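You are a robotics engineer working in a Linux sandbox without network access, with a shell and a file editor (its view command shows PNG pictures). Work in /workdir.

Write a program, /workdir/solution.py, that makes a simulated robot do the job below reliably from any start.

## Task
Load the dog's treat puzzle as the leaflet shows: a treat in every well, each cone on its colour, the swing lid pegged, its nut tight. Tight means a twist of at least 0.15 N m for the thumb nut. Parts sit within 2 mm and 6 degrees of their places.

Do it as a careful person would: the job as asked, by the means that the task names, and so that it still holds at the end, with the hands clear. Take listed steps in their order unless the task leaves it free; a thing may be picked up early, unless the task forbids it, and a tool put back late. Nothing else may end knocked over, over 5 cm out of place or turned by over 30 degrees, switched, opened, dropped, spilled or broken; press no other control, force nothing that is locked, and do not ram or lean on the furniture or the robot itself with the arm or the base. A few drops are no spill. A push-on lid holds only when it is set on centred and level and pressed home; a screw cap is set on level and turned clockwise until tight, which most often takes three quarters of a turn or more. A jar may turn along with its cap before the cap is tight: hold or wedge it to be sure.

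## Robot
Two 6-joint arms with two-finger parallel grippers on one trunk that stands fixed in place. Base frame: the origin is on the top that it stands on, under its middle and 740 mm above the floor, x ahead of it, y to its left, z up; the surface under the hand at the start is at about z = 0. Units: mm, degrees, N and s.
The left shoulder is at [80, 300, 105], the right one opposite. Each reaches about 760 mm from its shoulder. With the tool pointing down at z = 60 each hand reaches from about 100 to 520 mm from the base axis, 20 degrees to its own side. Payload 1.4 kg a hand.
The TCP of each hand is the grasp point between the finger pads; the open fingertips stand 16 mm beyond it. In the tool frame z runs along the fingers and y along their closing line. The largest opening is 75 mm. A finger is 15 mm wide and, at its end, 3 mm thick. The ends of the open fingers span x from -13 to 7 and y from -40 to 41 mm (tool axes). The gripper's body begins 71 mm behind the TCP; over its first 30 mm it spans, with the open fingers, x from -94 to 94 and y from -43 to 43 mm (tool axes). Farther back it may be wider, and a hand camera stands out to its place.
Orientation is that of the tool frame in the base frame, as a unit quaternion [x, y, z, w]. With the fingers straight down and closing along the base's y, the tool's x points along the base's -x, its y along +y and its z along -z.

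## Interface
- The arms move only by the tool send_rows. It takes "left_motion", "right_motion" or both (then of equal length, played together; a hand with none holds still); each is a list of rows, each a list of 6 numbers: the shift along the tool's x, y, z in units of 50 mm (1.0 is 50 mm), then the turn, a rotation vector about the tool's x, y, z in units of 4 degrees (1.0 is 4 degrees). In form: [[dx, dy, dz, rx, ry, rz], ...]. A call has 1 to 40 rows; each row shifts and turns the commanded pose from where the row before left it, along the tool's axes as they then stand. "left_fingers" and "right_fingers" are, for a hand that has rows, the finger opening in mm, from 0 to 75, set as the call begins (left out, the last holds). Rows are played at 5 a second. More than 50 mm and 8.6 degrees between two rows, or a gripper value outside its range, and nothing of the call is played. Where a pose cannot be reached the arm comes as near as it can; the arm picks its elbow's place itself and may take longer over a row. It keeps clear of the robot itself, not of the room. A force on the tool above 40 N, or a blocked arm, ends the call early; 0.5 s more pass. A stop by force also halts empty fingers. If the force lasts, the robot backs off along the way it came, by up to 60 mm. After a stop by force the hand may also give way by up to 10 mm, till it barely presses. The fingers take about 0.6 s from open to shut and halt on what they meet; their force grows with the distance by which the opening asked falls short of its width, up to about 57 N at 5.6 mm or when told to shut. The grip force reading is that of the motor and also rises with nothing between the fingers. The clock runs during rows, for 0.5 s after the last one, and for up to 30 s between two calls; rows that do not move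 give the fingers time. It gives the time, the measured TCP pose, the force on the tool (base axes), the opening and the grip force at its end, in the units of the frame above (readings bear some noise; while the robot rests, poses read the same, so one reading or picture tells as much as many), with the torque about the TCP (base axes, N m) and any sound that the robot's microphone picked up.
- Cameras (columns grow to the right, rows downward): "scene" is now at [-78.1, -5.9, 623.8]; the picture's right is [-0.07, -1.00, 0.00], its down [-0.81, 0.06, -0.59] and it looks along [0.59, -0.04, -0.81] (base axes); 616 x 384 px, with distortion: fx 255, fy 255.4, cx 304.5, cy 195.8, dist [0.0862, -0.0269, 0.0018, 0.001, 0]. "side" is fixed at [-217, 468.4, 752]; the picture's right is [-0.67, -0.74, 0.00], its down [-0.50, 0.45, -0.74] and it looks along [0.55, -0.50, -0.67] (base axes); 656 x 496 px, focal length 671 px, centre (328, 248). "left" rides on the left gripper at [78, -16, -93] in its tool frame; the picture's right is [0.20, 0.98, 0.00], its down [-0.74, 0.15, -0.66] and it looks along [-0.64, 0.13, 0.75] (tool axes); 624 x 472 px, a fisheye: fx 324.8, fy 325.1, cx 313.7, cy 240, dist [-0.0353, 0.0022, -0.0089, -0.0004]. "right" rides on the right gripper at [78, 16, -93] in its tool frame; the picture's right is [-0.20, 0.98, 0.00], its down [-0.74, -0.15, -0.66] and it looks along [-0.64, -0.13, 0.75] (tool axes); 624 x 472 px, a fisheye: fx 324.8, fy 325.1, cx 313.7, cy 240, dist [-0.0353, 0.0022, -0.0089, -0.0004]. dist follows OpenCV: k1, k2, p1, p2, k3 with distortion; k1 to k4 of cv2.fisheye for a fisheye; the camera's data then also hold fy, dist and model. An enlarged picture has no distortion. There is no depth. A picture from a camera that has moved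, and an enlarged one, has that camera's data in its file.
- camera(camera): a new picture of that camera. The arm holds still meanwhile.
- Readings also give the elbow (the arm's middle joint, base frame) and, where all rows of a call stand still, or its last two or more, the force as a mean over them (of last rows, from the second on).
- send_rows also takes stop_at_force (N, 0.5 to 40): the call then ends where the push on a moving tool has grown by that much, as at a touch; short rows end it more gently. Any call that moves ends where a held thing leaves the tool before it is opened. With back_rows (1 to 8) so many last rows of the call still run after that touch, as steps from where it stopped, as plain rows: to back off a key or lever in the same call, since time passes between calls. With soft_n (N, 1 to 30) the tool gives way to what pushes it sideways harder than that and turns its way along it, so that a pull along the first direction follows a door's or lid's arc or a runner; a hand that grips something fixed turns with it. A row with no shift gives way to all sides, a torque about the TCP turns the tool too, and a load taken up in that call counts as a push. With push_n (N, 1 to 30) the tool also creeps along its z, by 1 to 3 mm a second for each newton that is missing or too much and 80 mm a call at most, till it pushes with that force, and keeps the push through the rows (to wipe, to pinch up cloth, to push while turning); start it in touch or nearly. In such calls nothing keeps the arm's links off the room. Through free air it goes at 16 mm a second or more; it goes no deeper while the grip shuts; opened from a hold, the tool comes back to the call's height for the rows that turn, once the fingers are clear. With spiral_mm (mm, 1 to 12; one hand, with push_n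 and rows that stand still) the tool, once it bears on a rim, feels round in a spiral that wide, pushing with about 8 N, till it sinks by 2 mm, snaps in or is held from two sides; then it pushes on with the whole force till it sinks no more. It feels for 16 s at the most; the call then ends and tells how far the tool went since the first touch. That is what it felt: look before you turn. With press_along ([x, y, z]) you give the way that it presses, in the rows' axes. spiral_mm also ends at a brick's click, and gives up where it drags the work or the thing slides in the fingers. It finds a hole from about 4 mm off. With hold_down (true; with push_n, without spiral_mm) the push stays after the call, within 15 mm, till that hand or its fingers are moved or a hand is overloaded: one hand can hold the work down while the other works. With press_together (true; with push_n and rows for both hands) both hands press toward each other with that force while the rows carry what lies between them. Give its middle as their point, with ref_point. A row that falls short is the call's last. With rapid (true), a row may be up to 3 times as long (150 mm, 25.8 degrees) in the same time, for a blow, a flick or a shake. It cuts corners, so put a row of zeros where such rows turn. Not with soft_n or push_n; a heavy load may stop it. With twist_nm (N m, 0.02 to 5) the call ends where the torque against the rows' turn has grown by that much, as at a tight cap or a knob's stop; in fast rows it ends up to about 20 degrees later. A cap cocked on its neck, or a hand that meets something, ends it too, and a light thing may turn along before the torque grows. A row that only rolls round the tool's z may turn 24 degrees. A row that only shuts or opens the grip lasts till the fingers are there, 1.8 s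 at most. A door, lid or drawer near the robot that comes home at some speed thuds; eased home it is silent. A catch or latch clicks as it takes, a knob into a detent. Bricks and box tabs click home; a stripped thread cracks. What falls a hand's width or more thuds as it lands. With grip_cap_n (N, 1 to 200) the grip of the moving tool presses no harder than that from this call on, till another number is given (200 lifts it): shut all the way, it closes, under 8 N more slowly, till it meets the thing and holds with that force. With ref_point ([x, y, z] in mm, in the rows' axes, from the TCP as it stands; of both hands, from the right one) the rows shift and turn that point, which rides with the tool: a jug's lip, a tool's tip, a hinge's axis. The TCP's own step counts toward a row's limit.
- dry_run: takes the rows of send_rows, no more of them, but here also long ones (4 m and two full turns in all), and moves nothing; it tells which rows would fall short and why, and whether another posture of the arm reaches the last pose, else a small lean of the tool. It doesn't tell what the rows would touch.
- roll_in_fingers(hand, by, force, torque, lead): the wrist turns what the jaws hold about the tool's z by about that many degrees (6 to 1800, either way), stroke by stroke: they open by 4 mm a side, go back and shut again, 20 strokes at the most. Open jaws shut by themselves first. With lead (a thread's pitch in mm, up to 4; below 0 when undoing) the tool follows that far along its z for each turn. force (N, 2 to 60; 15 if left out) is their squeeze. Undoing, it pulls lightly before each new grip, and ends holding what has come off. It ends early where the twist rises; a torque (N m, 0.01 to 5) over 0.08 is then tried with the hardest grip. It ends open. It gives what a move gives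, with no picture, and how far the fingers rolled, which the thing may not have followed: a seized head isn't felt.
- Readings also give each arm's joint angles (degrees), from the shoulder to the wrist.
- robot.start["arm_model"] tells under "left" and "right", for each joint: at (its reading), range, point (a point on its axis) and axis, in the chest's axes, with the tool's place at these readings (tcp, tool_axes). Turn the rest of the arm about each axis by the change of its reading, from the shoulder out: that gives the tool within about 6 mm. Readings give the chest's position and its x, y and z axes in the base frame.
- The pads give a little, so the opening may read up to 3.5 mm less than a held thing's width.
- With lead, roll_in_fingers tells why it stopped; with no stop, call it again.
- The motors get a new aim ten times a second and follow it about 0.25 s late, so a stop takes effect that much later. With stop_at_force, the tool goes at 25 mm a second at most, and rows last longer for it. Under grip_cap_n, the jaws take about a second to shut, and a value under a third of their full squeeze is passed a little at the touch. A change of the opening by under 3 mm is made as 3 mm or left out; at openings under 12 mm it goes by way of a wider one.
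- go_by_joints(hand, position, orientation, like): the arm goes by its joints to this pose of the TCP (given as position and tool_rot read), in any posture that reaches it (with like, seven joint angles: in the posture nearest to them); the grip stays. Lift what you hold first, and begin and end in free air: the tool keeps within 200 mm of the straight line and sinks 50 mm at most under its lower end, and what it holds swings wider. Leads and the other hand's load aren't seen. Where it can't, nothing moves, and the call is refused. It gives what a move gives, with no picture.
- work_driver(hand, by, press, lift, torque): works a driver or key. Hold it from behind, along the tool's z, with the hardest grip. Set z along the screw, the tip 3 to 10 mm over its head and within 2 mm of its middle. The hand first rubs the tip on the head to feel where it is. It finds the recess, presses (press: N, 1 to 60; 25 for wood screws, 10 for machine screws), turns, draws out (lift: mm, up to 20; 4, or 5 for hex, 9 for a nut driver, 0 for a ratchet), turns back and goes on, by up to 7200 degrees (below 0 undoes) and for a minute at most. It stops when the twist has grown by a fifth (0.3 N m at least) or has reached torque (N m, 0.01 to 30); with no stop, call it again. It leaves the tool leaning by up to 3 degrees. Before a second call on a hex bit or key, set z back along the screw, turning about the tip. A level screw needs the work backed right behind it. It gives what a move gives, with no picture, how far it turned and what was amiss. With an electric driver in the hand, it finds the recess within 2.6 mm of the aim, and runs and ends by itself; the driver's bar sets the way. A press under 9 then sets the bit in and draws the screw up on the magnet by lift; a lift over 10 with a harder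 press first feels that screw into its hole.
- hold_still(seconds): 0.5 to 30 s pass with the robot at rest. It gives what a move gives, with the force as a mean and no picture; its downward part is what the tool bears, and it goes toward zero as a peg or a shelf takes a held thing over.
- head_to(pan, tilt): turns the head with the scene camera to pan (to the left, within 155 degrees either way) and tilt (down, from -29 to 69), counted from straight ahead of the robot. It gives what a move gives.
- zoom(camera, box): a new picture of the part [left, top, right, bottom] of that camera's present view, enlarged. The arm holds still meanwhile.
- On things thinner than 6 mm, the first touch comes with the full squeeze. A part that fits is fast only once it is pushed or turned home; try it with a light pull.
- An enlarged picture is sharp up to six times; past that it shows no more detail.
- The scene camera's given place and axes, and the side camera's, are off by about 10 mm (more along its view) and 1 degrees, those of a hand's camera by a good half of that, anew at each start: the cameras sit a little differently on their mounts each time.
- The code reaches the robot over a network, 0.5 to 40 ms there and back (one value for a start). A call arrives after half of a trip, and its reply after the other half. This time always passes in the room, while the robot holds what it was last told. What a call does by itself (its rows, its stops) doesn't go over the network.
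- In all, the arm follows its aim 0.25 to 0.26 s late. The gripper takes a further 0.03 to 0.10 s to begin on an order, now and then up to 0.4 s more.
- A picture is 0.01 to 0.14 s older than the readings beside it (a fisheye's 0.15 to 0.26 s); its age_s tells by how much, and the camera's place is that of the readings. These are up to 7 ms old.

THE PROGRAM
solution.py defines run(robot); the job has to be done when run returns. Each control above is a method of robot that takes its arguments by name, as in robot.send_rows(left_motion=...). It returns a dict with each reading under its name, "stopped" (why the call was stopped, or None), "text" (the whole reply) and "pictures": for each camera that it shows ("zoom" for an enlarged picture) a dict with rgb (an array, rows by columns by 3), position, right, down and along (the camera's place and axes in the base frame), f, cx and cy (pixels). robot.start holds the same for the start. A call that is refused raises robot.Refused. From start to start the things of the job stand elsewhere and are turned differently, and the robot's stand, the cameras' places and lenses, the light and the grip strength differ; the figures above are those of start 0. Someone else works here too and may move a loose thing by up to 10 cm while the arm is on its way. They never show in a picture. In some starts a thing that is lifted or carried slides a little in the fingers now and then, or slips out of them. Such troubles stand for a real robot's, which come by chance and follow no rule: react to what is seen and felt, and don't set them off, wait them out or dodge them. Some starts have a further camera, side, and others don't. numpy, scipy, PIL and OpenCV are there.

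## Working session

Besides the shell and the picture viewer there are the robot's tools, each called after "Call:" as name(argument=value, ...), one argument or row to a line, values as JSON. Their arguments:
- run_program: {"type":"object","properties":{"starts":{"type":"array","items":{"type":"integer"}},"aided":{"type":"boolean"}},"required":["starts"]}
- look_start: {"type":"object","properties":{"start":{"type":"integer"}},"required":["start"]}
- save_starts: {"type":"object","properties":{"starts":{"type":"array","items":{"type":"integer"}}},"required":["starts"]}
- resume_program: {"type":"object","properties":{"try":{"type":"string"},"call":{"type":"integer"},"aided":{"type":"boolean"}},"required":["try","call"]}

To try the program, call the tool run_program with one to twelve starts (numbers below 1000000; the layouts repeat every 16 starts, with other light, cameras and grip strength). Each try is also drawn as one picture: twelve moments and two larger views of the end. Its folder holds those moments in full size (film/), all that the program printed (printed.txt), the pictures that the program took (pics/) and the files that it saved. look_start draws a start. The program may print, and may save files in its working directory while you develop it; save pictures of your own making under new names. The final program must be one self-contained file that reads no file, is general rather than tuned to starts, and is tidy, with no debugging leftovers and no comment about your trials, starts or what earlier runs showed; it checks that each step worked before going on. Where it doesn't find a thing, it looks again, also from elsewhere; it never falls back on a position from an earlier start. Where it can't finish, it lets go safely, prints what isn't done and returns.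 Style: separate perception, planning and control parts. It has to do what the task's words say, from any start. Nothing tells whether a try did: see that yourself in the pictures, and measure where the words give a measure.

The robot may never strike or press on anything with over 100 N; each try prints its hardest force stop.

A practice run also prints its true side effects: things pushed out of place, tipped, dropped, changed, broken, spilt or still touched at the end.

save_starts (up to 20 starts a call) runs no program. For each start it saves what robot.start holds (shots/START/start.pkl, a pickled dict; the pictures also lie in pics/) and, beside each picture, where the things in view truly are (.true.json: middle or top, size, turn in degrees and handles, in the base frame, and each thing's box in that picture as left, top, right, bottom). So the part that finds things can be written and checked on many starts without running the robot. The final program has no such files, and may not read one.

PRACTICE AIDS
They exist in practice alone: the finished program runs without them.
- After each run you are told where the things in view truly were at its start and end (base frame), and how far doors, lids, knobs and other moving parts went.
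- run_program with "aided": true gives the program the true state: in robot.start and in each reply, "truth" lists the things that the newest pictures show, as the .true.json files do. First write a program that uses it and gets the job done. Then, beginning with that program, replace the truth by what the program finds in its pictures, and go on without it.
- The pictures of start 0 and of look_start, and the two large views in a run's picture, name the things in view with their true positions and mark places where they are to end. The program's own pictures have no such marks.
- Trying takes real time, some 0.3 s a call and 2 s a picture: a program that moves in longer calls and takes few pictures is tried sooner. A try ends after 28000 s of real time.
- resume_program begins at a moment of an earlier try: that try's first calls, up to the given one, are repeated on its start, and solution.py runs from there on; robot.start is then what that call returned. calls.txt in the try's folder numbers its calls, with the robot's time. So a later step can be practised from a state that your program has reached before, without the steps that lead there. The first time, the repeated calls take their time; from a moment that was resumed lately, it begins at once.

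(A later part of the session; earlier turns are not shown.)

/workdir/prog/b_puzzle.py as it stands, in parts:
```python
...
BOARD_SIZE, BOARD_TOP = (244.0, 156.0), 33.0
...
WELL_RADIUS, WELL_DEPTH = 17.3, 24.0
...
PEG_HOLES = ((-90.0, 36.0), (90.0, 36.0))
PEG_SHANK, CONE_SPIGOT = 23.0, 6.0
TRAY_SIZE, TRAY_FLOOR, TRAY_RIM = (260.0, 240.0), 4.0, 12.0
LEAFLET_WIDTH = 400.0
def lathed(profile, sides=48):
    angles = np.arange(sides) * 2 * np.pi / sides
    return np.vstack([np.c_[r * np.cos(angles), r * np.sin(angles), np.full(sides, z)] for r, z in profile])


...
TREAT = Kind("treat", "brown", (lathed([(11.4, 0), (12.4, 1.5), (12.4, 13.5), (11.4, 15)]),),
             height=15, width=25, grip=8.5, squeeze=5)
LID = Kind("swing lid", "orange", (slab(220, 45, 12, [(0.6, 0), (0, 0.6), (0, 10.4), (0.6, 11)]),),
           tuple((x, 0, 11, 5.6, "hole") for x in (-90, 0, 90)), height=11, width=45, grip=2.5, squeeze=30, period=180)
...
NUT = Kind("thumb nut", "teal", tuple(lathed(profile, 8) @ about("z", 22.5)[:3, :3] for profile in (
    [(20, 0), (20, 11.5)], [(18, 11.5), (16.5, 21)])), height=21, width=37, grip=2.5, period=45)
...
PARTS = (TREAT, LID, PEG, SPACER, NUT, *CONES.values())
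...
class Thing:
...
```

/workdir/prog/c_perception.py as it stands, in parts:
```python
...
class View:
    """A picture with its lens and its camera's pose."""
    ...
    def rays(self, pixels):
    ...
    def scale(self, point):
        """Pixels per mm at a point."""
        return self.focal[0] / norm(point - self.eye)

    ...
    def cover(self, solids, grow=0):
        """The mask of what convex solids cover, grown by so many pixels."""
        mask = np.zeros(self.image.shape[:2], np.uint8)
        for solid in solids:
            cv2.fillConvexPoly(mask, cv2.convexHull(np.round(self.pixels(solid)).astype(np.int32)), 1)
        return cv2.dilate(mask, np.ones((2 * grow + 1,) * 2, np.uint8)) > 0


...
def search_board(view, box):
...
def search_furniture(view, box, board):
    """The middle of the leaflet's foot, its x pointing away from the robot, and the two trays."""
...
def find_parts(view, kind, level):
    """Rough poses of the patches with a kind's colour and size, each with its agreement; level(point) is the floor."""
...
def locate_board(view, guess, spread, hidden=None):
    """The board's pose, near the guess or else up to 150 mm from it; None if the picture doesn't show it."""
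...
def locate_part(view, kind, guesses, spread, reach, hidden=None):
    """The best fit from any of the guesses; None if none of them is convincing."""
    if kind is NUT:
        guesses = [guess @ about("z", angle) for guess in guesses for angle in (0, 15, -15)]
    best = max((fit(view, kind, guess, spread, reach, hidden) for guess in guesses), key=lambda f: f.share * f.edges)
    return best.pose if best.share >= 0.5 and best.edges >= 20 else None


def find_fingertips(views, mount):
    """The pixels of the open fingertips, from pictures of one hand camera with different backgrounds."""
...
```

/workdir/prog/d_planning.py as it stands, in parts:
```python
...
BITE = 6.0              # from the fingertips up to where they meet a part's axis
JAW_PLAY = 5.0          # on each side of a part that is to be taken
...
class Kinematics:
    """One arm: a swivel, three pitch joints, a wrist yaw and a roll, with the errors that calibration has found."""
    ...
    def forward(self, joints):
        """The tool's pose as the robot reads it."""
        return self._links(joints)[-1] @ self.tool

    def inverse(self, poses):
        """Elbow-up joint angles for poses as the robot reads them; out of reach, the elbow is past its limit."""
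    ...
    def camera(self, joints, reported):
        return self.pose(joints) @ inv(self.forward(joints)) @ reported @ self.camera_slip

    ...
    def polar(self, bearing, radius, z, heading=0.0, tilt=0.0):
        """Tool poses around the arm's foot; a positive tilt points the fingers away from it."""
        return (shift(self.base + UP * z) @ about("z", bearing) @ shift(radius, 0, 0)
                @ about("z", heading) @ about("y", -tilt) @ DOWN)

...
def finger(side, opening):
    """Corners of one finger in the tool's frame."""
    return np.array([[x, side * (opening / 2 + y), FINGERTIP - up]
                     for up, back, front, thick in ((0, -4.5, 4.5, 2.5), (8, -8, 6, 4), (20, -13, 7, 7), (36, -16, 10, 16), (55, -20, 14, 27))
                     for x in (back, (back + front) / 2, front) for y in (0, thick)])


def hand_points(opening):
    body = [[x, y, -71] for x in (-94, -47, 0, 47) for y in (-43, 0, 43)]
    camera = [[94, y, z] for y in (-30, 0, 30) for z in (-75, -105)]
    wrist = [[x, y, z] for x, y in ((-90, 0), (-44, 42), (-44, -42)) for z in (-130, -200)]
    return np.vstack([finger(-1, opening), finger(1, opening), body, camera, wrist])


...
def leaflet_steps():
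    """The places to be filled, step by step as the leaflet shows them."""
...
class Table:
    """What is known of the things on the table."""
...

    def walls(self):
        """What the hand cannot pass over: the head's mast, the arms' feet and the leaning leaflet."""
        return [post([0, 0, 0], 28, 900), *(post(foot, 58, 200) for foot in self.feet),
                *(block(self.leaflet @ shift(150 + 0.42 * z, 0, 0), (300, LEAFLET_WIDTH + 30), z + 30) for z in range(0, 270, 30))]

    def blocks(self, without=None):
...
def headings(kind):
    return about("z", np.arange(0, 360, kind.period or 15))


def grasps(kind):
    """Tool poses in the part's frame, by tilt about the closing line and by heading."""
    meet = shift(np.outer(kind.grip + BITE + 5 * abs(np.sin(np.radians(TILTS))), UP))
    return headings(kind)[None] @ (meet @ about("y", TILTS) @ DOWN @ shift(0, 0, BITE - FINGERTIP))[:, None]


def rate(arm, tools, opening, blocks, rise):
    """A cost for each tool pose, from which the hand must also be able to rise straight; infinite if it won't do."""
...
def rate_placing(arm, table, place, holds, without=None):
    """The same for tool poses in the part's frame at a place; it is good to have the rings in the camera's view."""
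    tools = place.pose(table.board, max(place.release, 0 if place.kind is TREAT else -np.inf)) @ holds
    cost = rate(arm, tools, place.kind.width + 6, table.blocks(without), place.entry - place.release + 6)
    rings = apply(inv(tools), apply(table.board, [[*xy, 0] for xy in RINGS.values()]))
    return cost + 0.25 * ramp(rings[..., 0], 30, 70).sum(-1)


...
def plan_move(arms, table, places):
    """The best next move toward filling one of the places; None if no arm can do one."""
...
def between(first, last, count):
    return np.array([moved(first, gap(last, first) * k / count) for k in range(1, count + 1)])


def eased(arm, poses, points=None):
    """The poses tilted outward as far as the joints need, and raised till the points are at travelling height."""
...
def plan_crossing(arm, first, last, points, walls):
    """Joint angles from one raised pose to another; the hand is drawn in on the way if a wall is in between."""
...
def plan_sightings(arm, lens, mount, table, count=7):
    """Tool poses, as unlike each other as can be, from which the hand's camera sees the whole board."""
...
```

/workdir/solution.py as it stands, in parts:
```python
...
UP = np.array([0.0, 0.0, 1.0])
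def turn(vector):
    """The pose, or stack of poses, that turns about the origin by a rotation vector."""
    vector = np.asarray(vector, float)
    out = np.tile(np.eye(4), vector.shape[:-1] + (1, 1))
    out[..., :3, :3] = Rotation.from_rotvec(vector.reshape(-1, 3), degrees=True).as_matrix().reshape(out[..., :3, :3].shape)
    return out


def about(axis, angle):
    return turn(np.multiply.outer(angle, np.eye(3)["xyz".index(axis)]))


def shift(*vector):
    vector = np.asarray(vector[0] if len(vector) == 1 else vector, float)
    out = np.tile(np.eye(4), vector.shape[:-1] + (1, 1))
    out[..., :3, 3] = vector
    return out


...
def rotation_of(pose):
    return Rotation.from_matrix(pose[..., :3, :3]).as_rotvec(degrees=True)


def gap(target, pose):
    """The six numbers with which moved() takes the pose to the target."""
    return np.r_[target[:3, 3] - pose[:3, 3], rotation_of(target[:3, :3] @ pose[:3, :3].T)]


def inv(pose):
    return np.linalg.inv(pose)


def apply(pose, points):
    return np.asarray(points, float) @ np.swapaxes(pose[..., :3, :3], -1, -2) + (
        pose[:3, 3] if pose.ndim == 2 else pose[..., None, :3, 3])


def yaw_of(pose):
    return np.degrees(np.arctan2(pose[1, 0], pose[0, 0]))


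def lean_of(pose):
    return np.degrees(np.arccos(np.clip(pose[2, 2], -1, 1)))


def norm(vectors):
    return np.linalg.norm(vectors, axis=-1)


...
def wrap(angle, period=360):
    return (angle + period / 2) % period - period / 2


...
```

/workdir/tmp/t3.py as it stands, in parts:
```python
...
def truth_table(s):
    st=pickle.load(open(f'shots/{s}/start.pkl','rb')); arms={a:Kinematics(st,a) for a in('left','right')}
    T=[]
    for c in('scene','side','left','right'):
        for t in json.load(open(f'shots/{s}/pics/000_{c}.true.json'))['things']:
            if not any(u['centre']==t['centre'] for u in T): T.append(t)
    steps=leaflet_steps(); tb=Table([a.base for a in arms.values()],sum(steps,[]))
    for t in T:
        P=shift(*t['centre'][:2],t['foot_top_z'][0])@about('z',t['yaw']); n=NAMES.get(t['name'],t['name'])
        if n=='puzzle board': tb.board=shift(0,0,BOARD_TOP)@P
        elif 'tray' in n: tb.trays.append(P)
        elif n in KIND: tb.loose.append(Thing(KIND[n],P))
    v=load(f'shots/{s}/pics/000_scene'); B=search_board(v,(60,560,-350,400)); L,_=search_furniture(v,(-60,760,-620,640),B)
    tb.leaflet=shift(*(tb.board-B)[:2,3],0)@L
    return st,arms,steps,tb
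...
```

```bash
cd /workdir && sed -i "s/        P=shift(\*t\['centre'\]\[:2\],t\['foot_top_z'\]\[0\])/        if 'foot_top_z' not in t: continue\n&/" tmp/t3.py && cat > prog/e_control.py <<'EOF'
# ======================================================================================================================
# Control
# ======================================================================================================================

DITHER = np.outer((-1) ** np.arange(12) * np.linspace(1, 0, 12, endpoint=False), [0.7, 0.6, -0.8, 1.0, 1.5, 1.5])
FRICTION_LAG = np.array([0.2, 0.3, 0.15, 0.3, 0.35, 0.3])
PARK_BEARING = 75.0


class Setback(Exception):
    """A step did not go as expected; the table has to be looked at again."""


class Arm:
    """Moves one arm to true poses. Its joints sag and stick, so every aim is checked against the readings."""

    def __init__(self, robot, side):
        self.robot, self.side = robot, side
        self.model = Kinematics(robot.start, side)
        self._note(robot.start)
        self.lens = View(robot.start["pictures"][side])
        self.mount = inv(self.reading) @ self.lens.pose
        self.command, self.trim = self.joints, np.zeros(6)
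        self.held, self.hold = None, None       # the kind in the fingers, and its pose in the tool's frame
        self.parked = None

    def _note(self, reply):
        rotation = Rotation.from_quat(reply[self.side + "_tool_rot"]).as_rotvec(degrees=True)
        self.reading = shift(reply[self.side + "_position"]) @ turn(rotation)
        self.joints = self.model.inverse(self.reading)
        self.width = reply[self.side + "_gripper_width"]
        self.torque = np.array(reply[self.side + "_moment"])

    @property
    def pose(self):
        return self.model.pose(self.joints)

    @property
    def points(self):
        load = [] if self.held is None else [apply(self.hold, self.held.points[::4])]
        return np.vstack([hand_points(self.width), *load])

    def rows(self, path):
        poses = self.model.forward(np.vstack([self.command, path]))
        steps = inv(poses[:-1]) @ poses[1:]
        return np.c_[steps[:, :3, 3] / 50, rotation_of(steps) / 4]

    def play(self, path, **options):
        """Commands the joint angles, one to a row."""
        self.parked = None
        for start in range(0, len(path), 40):
            part = path[start:start + 40]
            reply = self.robot.send_rows(**{self.side + "_motion": self.rows(part).tolist()}, **options)
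            self._note(reply)
            self.command = part[-1]
            if reply["stopped"]:
                self.command = self.joints + self.trim
                raise Setback(f"the {self.side} arm was stopped: {reply['stopped']}")

    def follow(self, joints, step=28.0, **options):
        """Passes through the joint angles in rows of at most step mm, and comes to rest."""
        way = np.vstack([self.command, joints + self.trim])
        rows = self.rows(way[1:])
        run = np.r_[0, np.cumsum(np.maximum(norm(rows[:, :3]) * 50 / step, norm(rows[:, 3:]) * 4 / 6) + 1e-6)]
        at = np.linspace(0, run[-1], int(run[-1]) + 2)[1:]
        self.play(np.array([np.interp(np.r_[at, at[-1]], run, column) for column in way.T]).T, **options)

    def line(self, pose, step=12.0, **options):
        """Goes straight to the pose, leading each joint by as much as its friction holds it back."""
        first = self.model.pose(self.command - self.trim)
        joints = self.model.joints(between(first, pose, 2 + int(norm(gap(pose, first)[:3]) / 10)))
        self.follow(joints + FRICTION_LAG * np.clip((joints - self.joints) / 0.6, -1, 1), step, **options)

    def settle(self, pose, within=0.6):
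        """Comes to rest at the pose. A fading dither shakes the joints out of their friction."""
        aim = self.model.joints(pose)
        if norm(gap(pose, self.pose)[:3]) > 6:
            self.line(pose)
        for gain in (0.9, 0.6, 0.5, 0.4, 0.4, 0.3):
            self.play(aim + self.trim + np.vstack([DITHER, np.zeros((2, 6))]))
            miss = gap(pose, self.pose)[:3]
            if norm(miss) < 15:
                self.trim = self.trim + gain * (aim - self.joints)
            if norm(miss * [1, 1, 0.5]) < within:
                break

    def lower(self, pose, stage=8.0):
        """Goes straight down to the pose in stages, and gives up where it is held up. Returns the height left."""
        height = self.pose[2, 3] - pose[2, 3]
        for z in np.linspace(height, 0, 2 + int(abs(height) / stage))[1:]:
            self.line(shift(0, 0, z) @ pose, step=5.0)
            if self.pose[2, 3] - pose[2, 3] - z > 3.5:
                break
        return self.pose[2, 3] - pose[2, 3]

    def rise(self, straight=0.0):
        """Goes up by so much without turning, and on to travelling height."""
        here = self.pose
        if straight:
            self.line(eased(self.model, shift(0, 0, straight) @ here[None])[0], step=7.0)
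            here = self.pose
        top = eased(self.model, here[None], self.points)[0]
        if top[2, 3] > here[2, 3] + 3:
            self.follow(self.model.joints(eased(self.model, between(here, top, 6))))

    def cross(self, pose, walls, **options):
        """Goes at travelling height to the pose, or to above it."""
        self.rise()
        ends = eased(self.model, np.array([self.pose, pose]), self.points)
        self.follow(plan_crossing(self.model, *ends, self.points, walls), **options)

    def descend(self, pose):
        self.follow(self.model.joints(eased(self.model, between(self.pose, pose, 6))), step=16.0)

    def can_reach(self, pose):
        """Asks the robot whether its own body is in the way between here and the pose."""
        rows = self.rows(self.model.joints(between(self.pose, pose, 8)) + self.trim)
        return "fall short" not in self.robot.dry_run(**{self.side + "_motion": rows.tolist()})["text"]

    def park(self, walls, bearing=PARK_BEARING):
        if self.parked != bearing:
            self.cross(self.model.polar(bearing * np.sign(self.model.base[1]), 240, 195.0, tilt=10.0), walls)
            self.parked = bearing

    def fingers(self, opening):
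        return {self.side + "_fingers": float(np.clip(opening, 0, 75))}

    def set_fingers(self, opening, **options):
        self.play(np.tile(self.command, (3, 1)), **self.fingers(opening), **options)

    def grip(self, kind, hold):
        self.set_fingers(0, grip_cap_n=kind.squeeze)
        self.play(np.tile(self.command, (3, 1)))
        self.held, self.hold = kind, hold
        if not self.holding():
            self.let_go()
            raise Setback(f"the fingers did not close on the {kind.name}")

    def holding(self):
        return self.held is not None and -6 < self.width - self.held.width < 4.5

    def let_go(self, play=4.0):
        kind, self.held = self.held, None
        self.set_fingers(max(self.width, kind.width) + 2 * play, grip_cap_n=200)

    def feel_in(self, radius):
        """Presses down and searches in a spiral for the way in."""
        reply = self.robot.send_rows(**{self.side + "_motion": [[0.0] * 6] * 3}, push_n=6, spiral_mm=radius,
                                     press_along=(-UP @ self.pose[:3, :3]).tolist())
        self.resume(reply)

    def screw(self, angle, torque):
        reply = self.robot.roll_in_fingers(hand=self.side, by=angle, force=25, torque=torque, lead=THREAD_PITCH)
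        self.held = None
        self.resume(reply)
        return reply

    def resume(self, reply):
        """Takes over after a call in which the robot chose the way."""
        self._note(reply)
        self.command = self.joints + self.trim

    def raw_look(self):
        reply = self.robot.camera(camera=self.side)
        self._note(reply)
        return View(reply["pictures"][self.side])

    def look(self):
        view = self.raw_look()
        view.pose = self.model.camera(self.joints, view.pose)
        return view

    def look_closely(self, points):
        """An enlarged picture of the points."""
        pixels = self.lens.pixels(apply(self.lens.pose @ inv(self.pose @ self.mount @ self.model.camera_slip), points))
        reply = self.robot.zoom(camera=self.side, box=box_around(pixels, self.lens.size))
        self._note(reply)
        view = View(reply["pictures"]["zoom"])
        view.pose = self.model.camera(self.joints, view.pose)
        return view

    def hidden(self, view, load=True):
        """The mask of what the fingers, and what they hold, cover in a picture."""
        solids = [apply(self.pose, finger(side, self.width)[part]) for side in (-1, 1) for part in (slice(18), slice(12, None))]
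        if load and self.held is not None:
            solids += [apply(self.pose @ self.hold, solid) for solid in self.held.solids]
        return view.cover(solids, grow=round(0.8 * view.scale(self.pose[:3, 3])))


def box_around(pixels, size, spare=22):
    half = max(55, np.ptp(pixels, axis=0).max() / 2 + spare)
    middle = (pixels.min(0) + pixels.max(0)) / 2
    return [int(edge) for edge in np.r_[np.maximum(middle - half, 0), np.minimum(middle + half, size)]]


EOF
cat > prog/f_job.py <<'EOF'
# ======================================================================================================================
# The job
# ======================================================================================================================

TABLE_BOX = (-60, 760, -640, 660)
BOARD_BOX = (40, 600, -400, 450)
ON_LEVEL = [20, 20, 1.0, 0.15, 0.15, 10]      # spreads for a fit: x, y, z and the turns about them
UNKNOWN = [20, 20, 20, 4, 4, 10]
STANDING = [20, 20, 2.5, 2.5, 2.5, 30]
IN_HAND = [3, 3, 1.5, 2, 2, 10]
TIGHT = 0.3


class Job:
    def __init__(self, robot):
        self.robot = robot
        self.arms = {side: Arm(robot, side) for side in ("left", "right")}
        self.models = {side: arm.model for side, arm in self.arms.items()}
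        self.steps = leaflet_steps()
        self.table = Table([model.base for model in self.models.values()], sum(self.steps, []))
        self.scene_error = np.eye(4)
        self.scene = None

    # ------------------------------------------------------------------------------------------------- looking around

    def use(self, side):
        """That arm, with the other one out of its way."""
        for other, arm in self.arms.items():
            if other != side and arm.parked is None:
                arm.park(self.table.walls())
        return self.arms[side]

    def nearest_arm(self, point):
        return self.use(min(self.models, key=lambda side: norm(self.models[side].base - point)))

    def scene_view(self, points=None):
        if points is None:
            view = self.scene = View(self.robot.camera(camera="scene")["pictures"]["scene"])
        else:
            pixels = self.scene.pixels(points)
            box = np.clip(np.r_[pixels.min(0), pixels.max(0)], 0, np.tile(self.scene.size, 2))
            view = View(self.robot.zoom(camera="scene", box=[int(edge) for edge in box])["pictures"]["zoom"])
        view.pose = self.scene_error @ view.pose
        return view

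    def get_bearings(self):
        table = self.table
        view = View(self.robot.start["pictures"]["scene"])
        table.board = search_board(view, BOARD_BOX)
        table.leaflet, table.trays = search_furniture(view, TABLE_BOX, table.board)
        self.robot.head_to(pan=0, tilt=62)
        for side in self.arms:
            self.calibrate(self.use(side), anchored=side == "right")

    def calibrate(self, arm, anchored):
        """Finds the errors of an arm and its camera from several looks at the board."""
        for _ in range(3):
            sightings, views, board = [], [], self.table.board
            for pose in plan_sightings(arm.model, arm.lens, arm.mount, self.table):
                arm.cross(pose, self.table.walls(), **arm.fingers(75))
                arm.settle(eased(arm.model, pose[None], arm.points)[0], within=10)
                view = arm.raw_look()
                views.append(view)
                seen = locate_board(view, board, UNKNOWN)
                if seen is not None:
                    sightings.append((arm.joints, view.pose, inv(view.pose) @ seen))
                    board = seen
            if len(sightings) >= 5:
                tips = find_fingertips(views, arm.mount)
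                board, misfit = arm.model.calibrate(sightings, views[0].rays(tips) @ views[0].pose[:3, :3])
                if misfit < 2.5:
                    if anchored and norm(gap(board, self.table.board)[:3]) < 20:
                        arm.model.stand = self.table.board @ inv(board) @ arm.model.stand
                    else:
                        self.table.board = board
                    return
            self.table.board = shift(*board[:2, 3], BOARD_TOP) @ about("z", yaw_of(board))
        raise Setback(f"the {arm.side} camera could not be calibrated on the board")

    def survey(self, bearing=PARK_BEARING):
        """Maps the table with the scene camera, whose errors the board shows."""
        table = self.table
        for arm in self.arms.values():
            arm.park(table.walls(), bearing)
        whole = self.scene_view()
        rough = search_board(whole, BOARD_BOX)
        corners = [[x, y, 0] for x in (-140, 140) for y in (-100, 100)]
        seen = locate_board(self.scene_view(apply(rough, corners)), rough, UNKNOWN)
        if seen is not None:
            correction = table.board @ inv(seen)
            self.scene_error, whole.pose = correction @ self.scene_error, correction @ whole.pose
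        table.leaflet, table.trays = search_furniture(whole, TABLE_BOX, table.board)
        table.loose = []
        for xs in ((-30, 300), (220, 560)):
            for ys in ((-620, -130), (-240, 260), (150, 640)):
                self.take_stock(self.scene_view([[x, y, 0] for x in xs for y in ys]))

    def take_stock(self, view):
        table = self.table
        for kind in PARTS:
            for agreement, pose in find_parts(view, kind, table.level):
                thing = Thing(kind, pose, 12 * max(0.0, 0.75 - agreement))
                known = [other for other in table.loose if other.kind is kind and norm(other.middle - thing.middle) < 18]
                if table.may_be_loose(thing) and all(thing.doubt < other.doubt for other in known):
                    table.loose = [other for other in table.loose if other not in known] + [thing]

    def see_board(self, arm):
        """A picture of the hand's camera, with which the board's pose is brought up to date."""
        view = arm.look()
        board = locate_board(view, self.table.board, ON_LEVEL, arm.hidden(view))
        if board is None:
            raise Setback("the board is not where it was")
        self.board_seen = board
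        self.table.board = shift(*board[:2, 3], BOARD_TOP) @ about("z", yaw_of(board))
        return view

    # --------------------------------------------------------------------------------------------------------- taking

    def see_thing(self, arm, thing, within):
        view = arm.look()
        hidden = arm.hidden(view)
        patches = [pose for _, pose in find_parts(view, thing.kind, lambda _: thing.pose[2, 3])
                   if norm(gap(pose, thing.pose)[:2]) < within]
        pose = locate_part(view, thing.kind, [thing.pose, *patches], STANDING, 5, hidden)
        if pose is None or norm(gap(pose, thing.pose)[:2]) > within:
            raise Setback(f"the {thing.kind.name} is not where it was seen")
        return pose

    def choose_grasp(self, arm, move, pose):
        """The best tool poses, in its own frame, on a thing that is now seen at this pose."""
        thing = move.thing
        mapped = Thing(thing.kind, shift(*gap(thing.pose, pose)[:2], 0) @ pose)
        cost = rate(arm.model, mapped.pose @ grasps(thing.kind), thing.kind.width + 2 * JAW_PLAY, self.table.blocks(thing), 22)
        cost += move.onward[:, None]
        order = np.argsort(cost, axis=None)[:np.isfinite(cost).sum()]
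        if not len(order):
            raise Setback(f"there is no way to take the {thing.kind.name}")
        return grasps(thing.kind).reshape(-1, 4, 4)[order]

    def take(self, arm, move):
        thing, kind, walls = move.thing, move.thing.kind, self.table.walls()
        opening = arm.fingers(kind.width + 2 * JAW_PLAY)
        arm.cross(thing.pose @ self.choose_grasp(arm, move, thing.pose)[0], walls, **opening)
        pose = self.see_thing(arm, thing, 22)
        choices = self.choose_grasp(arm, move, pose)
        grasp = next((grasp for grasp in choices[:25] if arm.can_reach(pose @ grasp)), None)
        if grasp is None:
            raise Setback(f"the robot's body is in the way of the {kind.name}")
        above = shift(0, 0, kind.height - kind.grip + 10)
        arm.cross(pose @ grasp, walls)
        arm.descend(above @ pose @ grasp)
        arm.settle(eased(arm.model, above @ pose @ grasp[None])[0], within=2)
        closer = self.see_thing(arm, Thing(kind, pose), 8)
        pose = aligned(kind, closer, pose)
        if arm.lower(pose @ grasp, stage=14) > 3.5:
            raise Setback(f"the fingers met something beside the {kind.name}")
        hold = inv(arm.pose) @ pose
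        hold[1, 3] = -(hold[:3, :3] @ UP)[1] * (kind.grip + BITE)
        arm.grip(kind, hold)
        self.table.loose.remove(thing)
        arm.rise(straight=22)

    # -------------------------------------------------------------------------------------------------------- placing

    def see_load(self, arm):
        """Measures how the part lies in the fingers."""
        kind = arm.held
        if not arm.holding():
            raise Setback(f"the {kind.name} has slipped out of the fingers")
        expected = arm.pose @ arm.hold
        view = arm.look() if kind is LID else arm.look_closely(apply(expected, kind.points))
        hidden = arm.hidden(view, load=False)
        expected = arm.pose @ arm.hold
        pose = locate_part(view, kind, [expected], IN_HAND, 3, hidden)
        if pose is None:
            pose = locate_part(view, kind, [expected], [10, 10, 10, 15, 15, 15], 10, hidden)
        if pose is None:
            raise Setback(f"the {kind.name} cannot be made out in the fingers")
        arm.hold = inv(arm.pose) @ aligned(kind, pose, expected)

    def choose_heading(self, arm, place):
        turns = headings(place.kind)
        cost = rate_placing(arm.model, self.table, place, turns @ inv(arm.hold))
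        if not np.isfinite(cost.min()):
            raise Setback(f"the {place.kind.name} cannot be brought to its place as it is held")
        return turns[cost.argmin()]

    def bring(self, arm, place):
        """Carries the load to just over its place, centred by the camera. Returns the tool's pose at height 0."""
        for _ in range(3):
            heading, board = self.choose_heading(arm, place), self.table.board
            arm.cross(place.pose(board, place.entry) @ heading @ inv(arm.hold), self.table.walls())
            self.see_board(arm)
            if norm(gap(board, self.table.board)) < 10:
                break
        self.see_load(arm)
        over = shift(0, 0, place.entry + 4.5)
        arm.descend(over @ place.pose(self.board_seen, 0) @ heading @ inv(arm.hold))
        for attempt in range(4):
            aim = over @ place.pose(self.board_seen, 0) @ heading
            arm.settle(aim @ inv(arm.hold), within=0.5 if attempt else 1.5)
            self.see_board(arm)
            if attempt == 0:
                self.see_load(arm)
            miss = gap(over @ place.pose(self.board_seen, 0) @ heading, arm.pose @ arm.hold)
            if norm(miss[:2]) < 0.5:
                break
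        return place.pose(self.board_seen, 0) @ heading @ inv(arm.hold)

    def put(self, arm, place):
        tool = self.bring(arm, place)
        left = arm.lower(shift(0, 0, place.release - 1.5) @ tool, stage=9) - 1.5
        if left > place.entry - place.release - 3.5 and place.kind is not NUT:
            arm.feel_in(3)
            tool = shift(*gap(arm.pose, tool)[:2], 0) @ tool
            left = arm.lower(shift(0, 0, place.release - 1.5) @ tool, stage=9) - 1.5
        if place.kind is NUT:
            arm.screw(1500, TIGHT)
        else:
            arm.let_go(2.0 if place.kind is TREAT else 4.0)
        arm.rise(straight=place.kind.height - place.kind.grip + 5)
        self.check(arm, place)
        place.filled = True

    def check(self, arm, place):
        view = self.see_board(arm)
        expected = place.pose(self.board_seen)
        hidden = arm.hidden(view)
        if place.kind is TREAT:
            hidden |= ~view.cover([apply(place.pose(self.board_seen, 0), lathed([(WELL_RADIUS - 1, 0)]))])
        pose = locate_part(view, place.kind, [expected], STANDING, 5, hidden)

    def set_down(self, arm, spot):
        """Sets the load down on a free spot."""
        kind = arm.held
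        tools = spot @ headings(kind) @ inv(arm.hold)
        cost = rate(arm.model, tools, kind.width + 2 * JAW_PLAY, self.table.blocks(), 22)
        tool = tools[cost.argmin()]
        arm.cross(tool, self.table.walls())
        arm.descend(shift(0, 0, 12) @ tool)
        arm.settle(shift(0, 0, 12) @ tool, within=2)
        arm.lower(shift(0, 0, -1) @ tool)
        self.table.loose.append(Thing(kind, arm.pose @ arm.hold))
        arm.let_go()
        arm.rise(straight=kind.height - kind.grip + 5)

    # ------------------------------------------------------------------------------------------------------ the whole

    def advance(self, places):
        move = plan_move(self.models, self.table, places)
        if move is None:
            raise Setback(f"no {places[0].kind.name} is in sight and in reach")
        arm = self.use(move.side)
        self.take(arm, move)
        if move.spot is None:
            self.put(arm, move.place)
        else:
            self.set_down(arm, move.spot)

    def run(self):
        self.get_bearings()
        self.survey()
        for step in self.steps:
            while places := [place for place in step if not place.filled]:
                self.advance(places)


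def aligned(kind, pose, like):
    """The same pose of a part, turned within its symmetry to be nearest to another."""
    angle = rotation_of(inv(pose) @ like)[2]
    return pose @ about("z", angle - wrap(angle, kind.period) if kind.period else angle)


def run(robot):
    Job(robot).run()
EOF
python3 - <<'EOF'
p='/workdir/prog/b_puzzle.py'; s=open(p).read()
s=s.replace("PEG_SHANK, CONE_SPIGOT = 23.0, 6.0","PEG_SHANK, CONE_SPIGOT, THREAD_PITCH = 23.0, 6.0, 1.5")
open(p,'w').write(s)
p='/workdir/prog/d_planning.py'; s=open(p).read()
s=s.replace('''    def walls(self):''','''    def may_be_loose(self, thing):
        """False for what is printed on the leaflet, belongs to the robot or is already in its place."""
        printed = apply(inv(self.leaflet), thing.middle)
        if printed[0] > 0 and abs(printed[1]) < LEAFLET_WIDTH / 2 + 0.4 * printed[0] or not -30 < thing.middle[0] < 580:
            return False
        if min(norm(thing.middle[:2] - foot[:2]) for foot in [*self.feet, 0 * UP]) < 62:
            return False
        return not any(place.filled and place.kind is thing.kind
                       and norm(gap(place.pose(self.board), thing.pose)[:2]) < 28 for place in self.places)

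    def walls(self):''')
open(p,'w').write(s)
EOF
cat > devtail.py <<'EOF'


# ---- development tracing (not part of the final program)
import pickle as _pk, time as _tm, traceback as _tb
np.set_printoptions(precision=1, suppress=True, linewidth=200)
_LOG = open('trace.txt', 'w'); _S = dict(n=0, t=0, calls=0, fits=[], job=None)
def _log(*a): print('[%d %.0fs]' % (_S['calls'], _S['t']), *a, file=_LOG, flush=True)
class _Spy:
    def __init__(s, r): s._r = r; s.start = r.start; s.Refused = r.Refused
    def __getattr__(s, k):
        def call(**kw):
            r = getattr(s._r, k)(**kw); _S['calls'] += 1; _S['t'] = r.get('time_s', _S['t'])
            if r.get('truth'): _S['truth'] = r['truth']
            if r.get('stopped') or k in ('roll_in_fingers',) or 'spiral_mm' in kw or 'twist_nm' in kw or (k == 'dry_run' and 'short' in r['text']):
                _log(k, '|', ' '.join(l for l in r['text'].split('\n') if not l.startswith(('left_', 'right_', 'chest', 'head', 'time')))[:500])
            return r
        return call
_vi = View.__init__
def _vinit(s, p): _vi(s, p); s.call = _S['calls']
View.__init__ = _vinit
def _wrap(owner, name, show):
    f = getattr(owner, name) if owner else globals()[name]
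    def g(*a, **k):
        out = f(*a, **k)
        m = show(out, *a, **k)
        if m is not None: _log(name, m)
        return out
    setattr(owner, name, g) if owner else globals().__setitem__(name, g)
def _fit(out, view, kind, guess, spread, reach, hidden=None):
    _S['last'] = _S.get('last', [])[-8:] + [out]
    _S['fits'].append(dict(call=view.call, cam=view.pose, kind=kind.name, guess=guess, pose=out.pose, share=out.share, edges=out.edges, spread=spread, reach=reach,
                           hidden=None if hidden is None else np.packbits(hidden), board=getattr(_S['job'], 'board_seen', None)))
def _q(pose):
    f = [x for x in _S['last'] if x.pose is pose] or _S['last'][-1:]
    return '%s q=%.2f/%d' % ('NONE' if pose is None else '', f[0].share, f[0].edges)
_wrap(None, 'fit', _fit)
_wrap(None, 'locate_board', lambda o, v, g, *a: '%s %s' % (_q(o), '' if o is None else gap(o, g)))
_wrap(None, 'locate_part', lambda o, v, k, g, *a: '%s %s %s' % (k.name, _q(o), '' if o is None else '%s at %s' % (gap(o, g[0]), o[:3, 3])))
_wrap(None, 'plan_move', lambda m, *a: m and '%s %s from %s to %s cost %.1f' % (m.side, m.thing.kind.name, m.thing.pose[:3, 3], m.place.xy if m.spot is None else m.spot[:3, 3], m.cost))
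_wrap(Kinematics, 'calibrate', lambda o, s, *a: 'misfit %.2f board %s %.1f dq %s slip %s stand %s' % (o[1], o[0][:3, 3], yaw_of(o[0]), s.offsets, gap(s.camera_slip, np.eye(4)), gap(s.stand, np.eye(4))))
_wrap(Arm, 'settle', lambda o, s, p, **k: '%s' % gap(p, s.pose) if k.get('within', 0) < 5 else None)
_wrap(Arm, 'lower', lambda o, s, p, **k: 'left %.1f %s' % (o, gap(p, s.pose)[:2]))
_wrap(Arm, 'grip', lambda o, s, k, h: 'width %.1f hold %s tilt %.0f q %s' % (s.width, h[:3, 3], 180 - lean_of(s.pose), s.joints.round()))
_wrap(Job, 'survey', lambda o, s, *a: ' '.join('%s(%.0f,%.0f|%.1f)' % (t.kind.name, *t.pose[:2, 3], t.doubt) for t in s.table.loose) + ' trays %s leaflet %s err %s' % ([t[:2, 3].tolist() for t in s.table.trays], s.table.leaflet[:2, 3], gap(s.scene_error, np.eye(4))))
_si = Setback.__init__
def _sinit(s, *a): _si(s, *a); _log('SETBACK', *a)
Setback.__init__ = _sinit
_ji = Job.__init__
def _jinit(s, r): _ji(s, r); _S['job'] = s
Job.__init__ = _jinit
_run = run
def run(robot):
    try: _run(_Spy(robot))
    except Exception: _log(_tb.format_exc()); print(_tb.format_exc()[-400:])
    finally: _pk.dump(_S['fits'], open('fits.pkl', 'wb'))
EOF
cat > build.sh <<'EOF'
#!/bin/sh
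cd /workdir; cat prog/[a-z]_*.py > solution.py
[ "$1" = final ] || cat devtail.py >> solution.py
python3 -c "import solution" && wc -l solution.py
EOF
chmod +x build.sh; ./build.sh
```

```text
1417 solution.py
```

Call:
run_program(
  starts=[4],
  aided=true,
)

```text
start 4: the program ran to its end; ended at 15 s after 5 calls; force stops 0; side effects: none; picture: runs/008_start4/film.png
truly, at the start (base frame, mm): puzzle board middle [295.0, -14.0, 33.0], turned 70.0 degrees; round dog treat middle [356.0, 380.0, 12.0], turned -156.0 degrees; round dog treat middle [109.0, 181.0, 8.0], turned -32.0 degrees; round dog treat middle [214.0, 352.0, 8.0], turned -99.0 degrees; round dog treat middle [397.0, 179.0, 12.0], turned 108.0 degrees; round dog treat middle [358.0, 283.0, 12.0], turned -87.0 degrees; red hiding cone middle [449.0, 394.0, 25.0], turned 92.0 degrees; yellow hiding cone middle [428.0, 272.0, 24.0], turned 57.0 degrees; green hiding cone middle [293.0, 195.0, 24.0], turned 27.0 degrees; swing lid middle [399.0, -316.0, 10.0], turned -94.0 degrees; spacer ring middle [334.0, -232.0, 9.0], turned -94.0 degrees; locking peg middle [293.0, -330.0, 25.0], turned -94.0 degrees; locking peg middle [289.0, -392.0, 25.0], turned -94.0 degrees; thumb nut middle [194.0, -296.0, 11.0], turned -65.0 degrees; treat puzzle parts tray middle [350.0, 285.0, 6.0], turned -90.0 degrees; treat puzzle parts tray middle [339.0, -313.0, 9.0], turned -94.0 degrees
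truly, at the end (base frame, mm): puzzle board middle [295.0, -14.0, 33.0], turned 70.0 degrees; round dog treat middle [356.0, 380.0, 12.0], turned -156.0 degrees; round dog treat middle [109.0, 181.0, 8.0], turned -32.0 degrees; round dog treat middle [214.0, 352.0, 8.0], turned -99.0 degrees; round dog treat middle [397.0, 179.0, 12.0], turned 108.0 degrees; round dog treat middle [358.0, 283.0, 12.0], turned -87.0 degrees; red hiding cone middle [449.0, 394.0, 25.0], turned 92.0 degrees; yellow hiding cone middle [428.0, 272.0, 24.0], turned 57.0 degrees; green hiding cone middle [293.0, 195.0, 24.0], turned 27.0 degrees; swing lid middle [399.0, -316.0, 10.0], turned -94.0 degrees; spacer ring middle [334.0, -232.0, 9.0], turned -94.0 degrees; locking peg middle [293.0, -330.0, 25.0], turned -94.0 degrees; locking peg middle [289.0, -392.0, 25.0], turned -94.0 degrees; thumb nut middle [194.0, -296.0, 11.0], turned -65.0 degrees; treat puzzle parts tray middle [350.0, 285.0, 6.0], turned -90.0 degrees; treat puzzle parts tray middle [339.0, -313.0, 9.0], turned -94.0 degrees
^^^^^^^^^^^^^^^^
  File "solution.py", line 1149, in calibrate
    view = arm.raw_look()
  File "solution.py", line 1057, in raw_look
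    self._note(reply)
    ~~~~~~~~~~^^^^^^^
  File "solution.py", line 920, in _note
    rotation = Rotation.from_quat(reply[self.side + "_tool_rot"]).as_rotvec(degrees=True)
                                  ~~~~~^^^^^^^^^^^^^^^^^^^^^^^^^
KeyError: 'left_tool_rot'
```

```bash
cd /workdir && wc -l prog/*.py && python3 - <<'EOF'
p='/workdir/prog/e_control.py'; s=open(p).read()
s=s.replace('''        reply = self.robot.camera(camera=self.side)
        self._note(reply)
        return View(reply["pictures"][self.side])
''','''        return View(self.robot.camera(camera=self.side)["pictures"][self.side])
''')
s=s.replace('''        reply = self.robot.zoom(camera=self.side, box=box_around(pixels, self.lens.size))
        self._note(reply)
        view = View(reply["pictures"]["zoom"])
''','''        view = View(self.robot.zoom(camera=self.side, box=box_around(pixels, self.lens.size))["pictures"]["zoom"])
''')
open(p,'w').write(s)
p='/workdir/devtail.py'; s=open(p).read()
s=s.replace("_si = Setback","_wrap(Kinematics, 'camera', lambda o, s, j, r: None if r.ndim > 2 else 'creep %s' % np.round(10 * (inv(s.forward(j)) @ r)[:3, 3]))\n_si = Setback")
open(p,'w').write(s)
EOF
./build.sh
```

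```text
  106 prog/a_geometry.py
   72 prog/b_puzzle.py
  352 prog/c_perception.py
  362 prog/d_planning.py
  195 prog/e_control.py
  275 prog/f_job.py
 1362 total
1414 solution.py
```

Call:
run_program(
  starts=[4],
  aided=true,
)

```text
start 4: the program ran to its end; ended at 392 s after 216 calls; force stops 0; side effects: none; picture: runs/009_start4/film.png
truly, at the start (base frame, mm): puzzle board middle [295.0, -14.0, 33.0], turned 70.0 degrees; round dog treat middle [356.0, 380.0, 12.0], turned -156.0 degrees; round dog treat middle [109.0, 181.0, 8.0], turned -32.0 degrees; round dog treat middle [214.0, 352.0, 8.0], turned -99.0 degrees; round dog treat middle [397.0, 179.0, 12.0], turned 108.0 degrees; round dog treat middle [358.0, 283.0, 12.0], turned -87.0 degrees; red hiding cone middle [449.0, 394.0, 25.0], turned 92.0 degrees; yellow hiding cone middle [428.0, 272.0, 24.0], turned 57.0 degrees; green hiding cone middle [293.0, 195.0, 24.0], turned 27.0 degrees; swing lid middle [399.0, -316.0, 10.0], turned -94.0 degrees; spacer ring middle [334.0, -232.0, 9.0], turned -94.0 degrees; locking peg middle [293.0, -330.0, 25.0], turned -94.0 degrees; locking peg middle [289.0, -392.0, 25.0], turned -94.0 degrees; thumb nut middle [194.0, -296.0, 11.0], turned -65.0 degrees; treat puzzle parts tray middle [350.0, 285.0, 6.0], turned -90.0 degrees; treat puzzle parts tray middle [339.0, -313.0, 9.0], turned -94.0 degrees
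truly, at the end (base frame, mm): puzzle board middle [232.0, -26.0, 33.0], turned 71.0 degrees; round dog treat middle [212.0, 33.0, 17.0], turned 119.0 degrees; round dog treat middle [178.0, -61.0, 17.0], turned -29.0 degrees; round dog treat middle [214.0, 352.0, 8.0], turned -99.0 degrees; round dog treat middle [396.0, 178.0, 12.0], turned 108.0 degrees; round dog treat middle [292.0, 32.0, 17.0], turned -127.0 degrees; red hiding cone middle [448.0, 393.0, 25.0], turned 91.0 degrees; yellow hiding cone middle [427.0, 270.0, 24.0], turned 57.0 degrees; green hiding cone middle [292.0, 194.0, 24.0], turned 26.0 degrees; swing lid middle [399.0, -316.0, 10.0], turned -94.0 degrees; spacer ring middle [334.0, -232.0, 9.0], turned -94.0 degrees; locking peg middle [293.0, -330.0, 25.0], turned -94.0 degrees; locking peg middle [289.0, -392.0, 25.0], turned -94.0 degrees; thumb nut middle [194.0, -296.0, 11.0], turned -65.0 degrees; treat puzzle parts tray middle [339.0, -313.0, 9.0], turned -94.0 degrees; treat puzzle leaflet middle [615.0, -6.0, 133.0], turned -93.0 degrees
ce
    self.put(arm, move.place)
    ~~~~~~~~^^^^^^^^^^^^^^^^^
  File "solution.py", line 1294, in put
    tool = self.bring(arm, place)
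  File "solution.py", line 1279, in bring
    self.see_load(arm)
    ~~~~~~~~~~~~~^^^^^
  File "solution.py", line 1252, in see_load
    raise Setback(f"the {kind.name} has slipped out of the fingers")
<run_path>.Setback: the treat has slipped out of the fingers
```

```bash
cd /workdir; cut -c1-260 runs/009_start4/trace.txt | head -90
```

```text
[5 15s] locate_board  q=0.95/482 [ 13.6 -12.1  -0.4  -0.3   0.2  -2.7]
[8 21s] locate_board  q=0.80/405 [-62.6  -8.7  -1.9   0.5   0.1   0.6]
[11 27s] locate_board  q=0.63/320 [ 1.  -1.1  1.  -0.3 -0.1  0.2]
[14 33s] locate_board  q=0.93/471 [ 2.8 -1.3 -1.4  0.3 -0.1  0.4]
[17 39s] locate_board  q=0.80/404 [ 1.8  2.1  0.7  0.1  0.2 -0.1]
[20 44s] locate_board  q=1.00/507 [ 2.   0.2  5.9 -0.2  0.   0.2]
[23 51s] locate_board  q=0.98/452 [-4.2  3.6 -6.4  0.4  0.6 -0.3]
[23 51s] calibrate misfit 12.31 board [242.5 -33.8  33. ] 71.2 dq [ -0.5   0.8 -11.5  10.3  -1.2   3.1] slip [ 5.  -7.3 23.   0.1 -2.3  1.2] stand [  0.1   0.1 -30.1   1.2  -1.5   0. ]
[26 60s] locate_board  q=0.90/457 [-11.7   5.6   0.5  -0.4   0.2  -0.8]
[29 66s] locate_board  q=0.83/419 [ 0.6  0.1 -1.3  0.1  0.   0. ]
[32 72s] locate_board  q=0.77/391 [ 0.   2.2 -0.1  0.3  0.  -0.5]
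[35 77s] locate_board  q=0.81/410 [-0.7 -2.4  0.2 -0.2 -0.2 -0. ]
[38 84s] locate_board  q=0.67/339 [ 2.8  1.9 -0.6  0.7  0.3  0.1]
[41 90s] locate_board  q=1.00/505 [ 5.2 -0.3  6.2 -0.4 -0.2  0.6]
[44 96s] locate_board  q=0.90/448 [-4.5  2.8 -4.9  0.4  0.6 -0.6]
[44 96s] calibrate misfit 0.71 board [232.  -29.2  33. ] 70.7 dq [ 0.   0.8 -0.4 -0.4 -0.6  1. ] slip [ 2.3  0.8 -5.  -0.  -0.7  0. ] stand [ 0.   0.  -5.9  0.4 -1.1  0. ]
[49 114s] locate_board  q=0.96/489 [ 0.7  5.5 -0.1  0.3  0.9  0.2]
[52 120s] locate_board  q=0.99/504 [ 0.6 -1.4  2.  -0.1 -0.1  0. ]
[55 126s] locate_board  q=0.98/495 [ 0.5  1.9 -1.3  0.4  0.3 -0.1]
[58 132s] locate_board  q=0.94/475 [-1.1 -2.   1.5  0.3 -0.3 -0. ]
[61 138s] locate_board  q=0.99/503 [-1.7 -0.2 -0.1 -0.1 -0.4  0.1]
[64 144s] locate_board  q=0.99/504 [ 0.2  0.4 -0.1  0.1 -0.2 -0.2]
[67 149s] locate_board  q=0.97/490 [-0.5  0.5  0.5  0.   0.2  0.3]
[67 149s] calibrate misfit 0.39 board [231.  -23.1  33. ] 70.7 dq [-0.   0.9  0.1 -0.4 -0.2 -0.5] slip [ 4.2  0.9 -0.1  0.  -0.8  0.1] stand [ 0.  -0.  -1.6 -0.1 -1.   0. ]
[70 154s] locate_board  q=1.00/507 [ 6.6  0.5 -9.4 -0.5  0.7 -0.3]
[76 154s] survey peg(292,-332|0.0) peg(287,-395|0.0) thumb nut(198,-302|0.0) treat(109,178|0.0) treat(216,350|0.0) swing lid(399,-321|0.0) spacer(334,-236|0.0) treat(397,176|0.0) green cone(292,191|0.0) treat(359,280|0.0) treat(356,377|0.0) thumb nut(259,518|2
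[76 154s] plan_move left treat from [356.3 377.5   4. ] to (48.0, 36.0) cost 0.0
[78 160s] camera creep [ 769. -156. -933.]
[78 160s] locate_part treat  q=1.00/130 [ 4.2  1.7  0.3 -0.3 -0.6 -9.6] at [360.5 379.2   4.3]
[82 165s] settle [ 0.7  1.  -0.3 -0.2 -0.1 -0.2]
[83 165s] camera creep [ 769. -157. -935.]
[83 165s] locate_part treat  q=0.99/129 [ 0.3  0.8  0.3 -0.3  1.4 -4.2] at [360.9 380.    4.7]
[85 168s] lower left 0.4 [0.1 0. ]
[87 171s] grip width 23.9 hold [-0.   0.  24.9] tilt 1 q [-16.  23. 100.  59.  90.   4.]
[92 178s] camera creep [ 778. -152. -937.]
[92 178s] locate_board  q=0.98/314 [ 0.2 -0.4 -0.   0.  -0.1 -0.1]
[93 178s] camera creep [ 778. -152. -937.]
[93 178s] locate_part treat  q=0.81/76 [ 0.5  1.7  1.1 -0.5 -0.   1. ] at [216.   30.4  86.1]
[96 186s] settle [-0.2 -0.2  1.2 -0.  -0.2 -0.3]
[97 186s] camera creep [ 776. -153. -935.]
[97 186s] locate_board  q=0.76/246 [ 0.5 -0.7 -0.1 -0.  -0.1  0.2]
[98 186s] camera creep [ 776. -153. -935.]
[98 186s] locate_part treat  q=0.57/60 [ 1.5 -1.5 -2.2  0.2  2.3  0.2] at [215.7  26.4  34. ]
[99 190s] settle [-0.2  0.4 -0.4  0.1  0.3  0. ]
[100 190s] camera creep [ 775. -151. -935.]
[100 190s] locate_board  q=0.82/261 [ 0.4 -0.3  0.3 -0.  -0.1  0. ]
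[103 193s] lower left 2.6 [-0.4  1.7]
[107 197s] camera creep [ 777. -153. -937.]
[107 197s] locate_board  q=0.96/331 [-1.4  1.8  0.2  0.1 -0.  -0.1]
[107 197s] locate_part treat  q=0.85/67 [-1.2 -0.3 -0.9 -0.3  0.6  0.9] at [212.5  28.2   8.4]
[107 197s] plan_move left treat from [358.6 280.4   4. ] to (75.0, -40.0) cost 0.0
[109 200s] camera creep [ 767. -153. -934.]
[109 200s] locate_part treat  q=1.00/130 [  3.    1.8   0.7   0.4  -0.3 -11.4] at [361.6 282.1   4.7]
[114 210s] settle [-0.4  0.3 -0.3 -0.   0.   0.1]
[115 210s] camera creep [ 770. -151. -931.]
[115 210s] locate_part treat  q=1.00/130 [ 1.1 -0.9 -1.1 -0.4  0.9  6.1] at [362.7 281.2   3.7]
[117 212s] lower left 1.4 [-0.6  0. ]
[119 215s] grip width 23.9 hold [ 0.6 -0.  25.9] tilt 1 q [  4.  21. 102.  58.  90.  -5.]
[123 221s] camera creep [ 772. -149. -931.]
[123 221s] locate_board  q=0.95/466 [ 1.  -1.  -0.8 -0.1 -0.1  0. ]
[124 221s] camera creep [ 772. -148. -931.]
[124 221s] locate_part treat  q=0.63/67 [ 1.6  0.7  1.9  0.6 -0.3  1.2] at [297.3  29.7  87.7]
[126 226s] settle [-0.5  0.8  1.   0.  -0.1  0.2]
[127 226s] camera creep [ 775. -152. -936.]
[127 226s] locate_board  q=0.95/396 [ 1.3  0.4 -0.  -0.1 -0.1  0.2]
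[128 226s] camera creep [ 775. -152. -936.]
[128 226s] locate_part treat NONE q=0.36/37 
[128 226s] locate_part treat  q=0.57/59 [ 1.  -0.4 -1.9 10.1 14.9  3. ] at [296.7  26.7  33.9]
[135 248s] settle [-1.2  0.6  0.1  0.1  0.  -0.1]
[136 248s] camera creep [ 774. -154. -932.]
[136 248s] locate_board  q=0.90/405 [ 0.6 -1.5  0.1 -0.2 -0.2 -0.1]
[138 254s] settle [ 0.2  0.3 -0.5 -0.  -0.  -0. ]
[139 254s] camera creep [ 774. -149. -933.]
[139 254s] locate_board  q=0.90/405 [-0.3 -0.   0.2 -0.1 -0.2 -0. ]
[142 258s] lower left 6.3 [-0.9  1.2]
[146 262s] camera creep [ 775. -155. -932.]
[146 262s] locate_board  q=0.96/467 [ 0.2  0.6  0.2 -0.1 -0.2  0.1]
[146 262s] locate_part treat  q=0.98/59 [-0.9 -1.1 -0.8  0.4  0.6  0.4] at [296.   26.4   8.5]
[146 262s] plan_move left treat from [108.8 178.4   0. ] to (-48.0, 36.0) cost 0.2
[149 266s] camera creep [ 771. -156. -935.]
[149 266s] locate_part treat  q=0.98/128 [ 1.5  0.1  0.6  0.7 -0.5 -2.1] at [110.2 178.5   0.6]
[153 272s] settle [-0.4 -0.2  1.5 -0.   0.1 -0.1]
[154 272s] camera creep [ 769. -157. -933.]
[154 272s] locate_part treat  q=1.00/130 [ 0.6 -1.1 -0.3  0.1  1.4  1.4] at [110.8 177.4   0.3]
[156 274s] lower left -0.1 [-0.7  1.7]
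[158 277s] grip width 23.9 hold [ 1.3  0.1 24.4] tilt 1 q [ 54. -19. 144.  57.  89.  37.]
[162 283s] camera creep [ 773. -156. -933.]
[162 283s] locate_board  q=0.94/338 [-2.8  0.7 -0.  -0.1 -0.1 -0.2]
[163 283s] camera creep [ 774. -157. -935.]
[163 283s] locate_part treat  q=0.89/79 [ 1.3  0.4  0.6 -0.6 -0.6 -2.9] at [188.5 -64.8  88.8]
```

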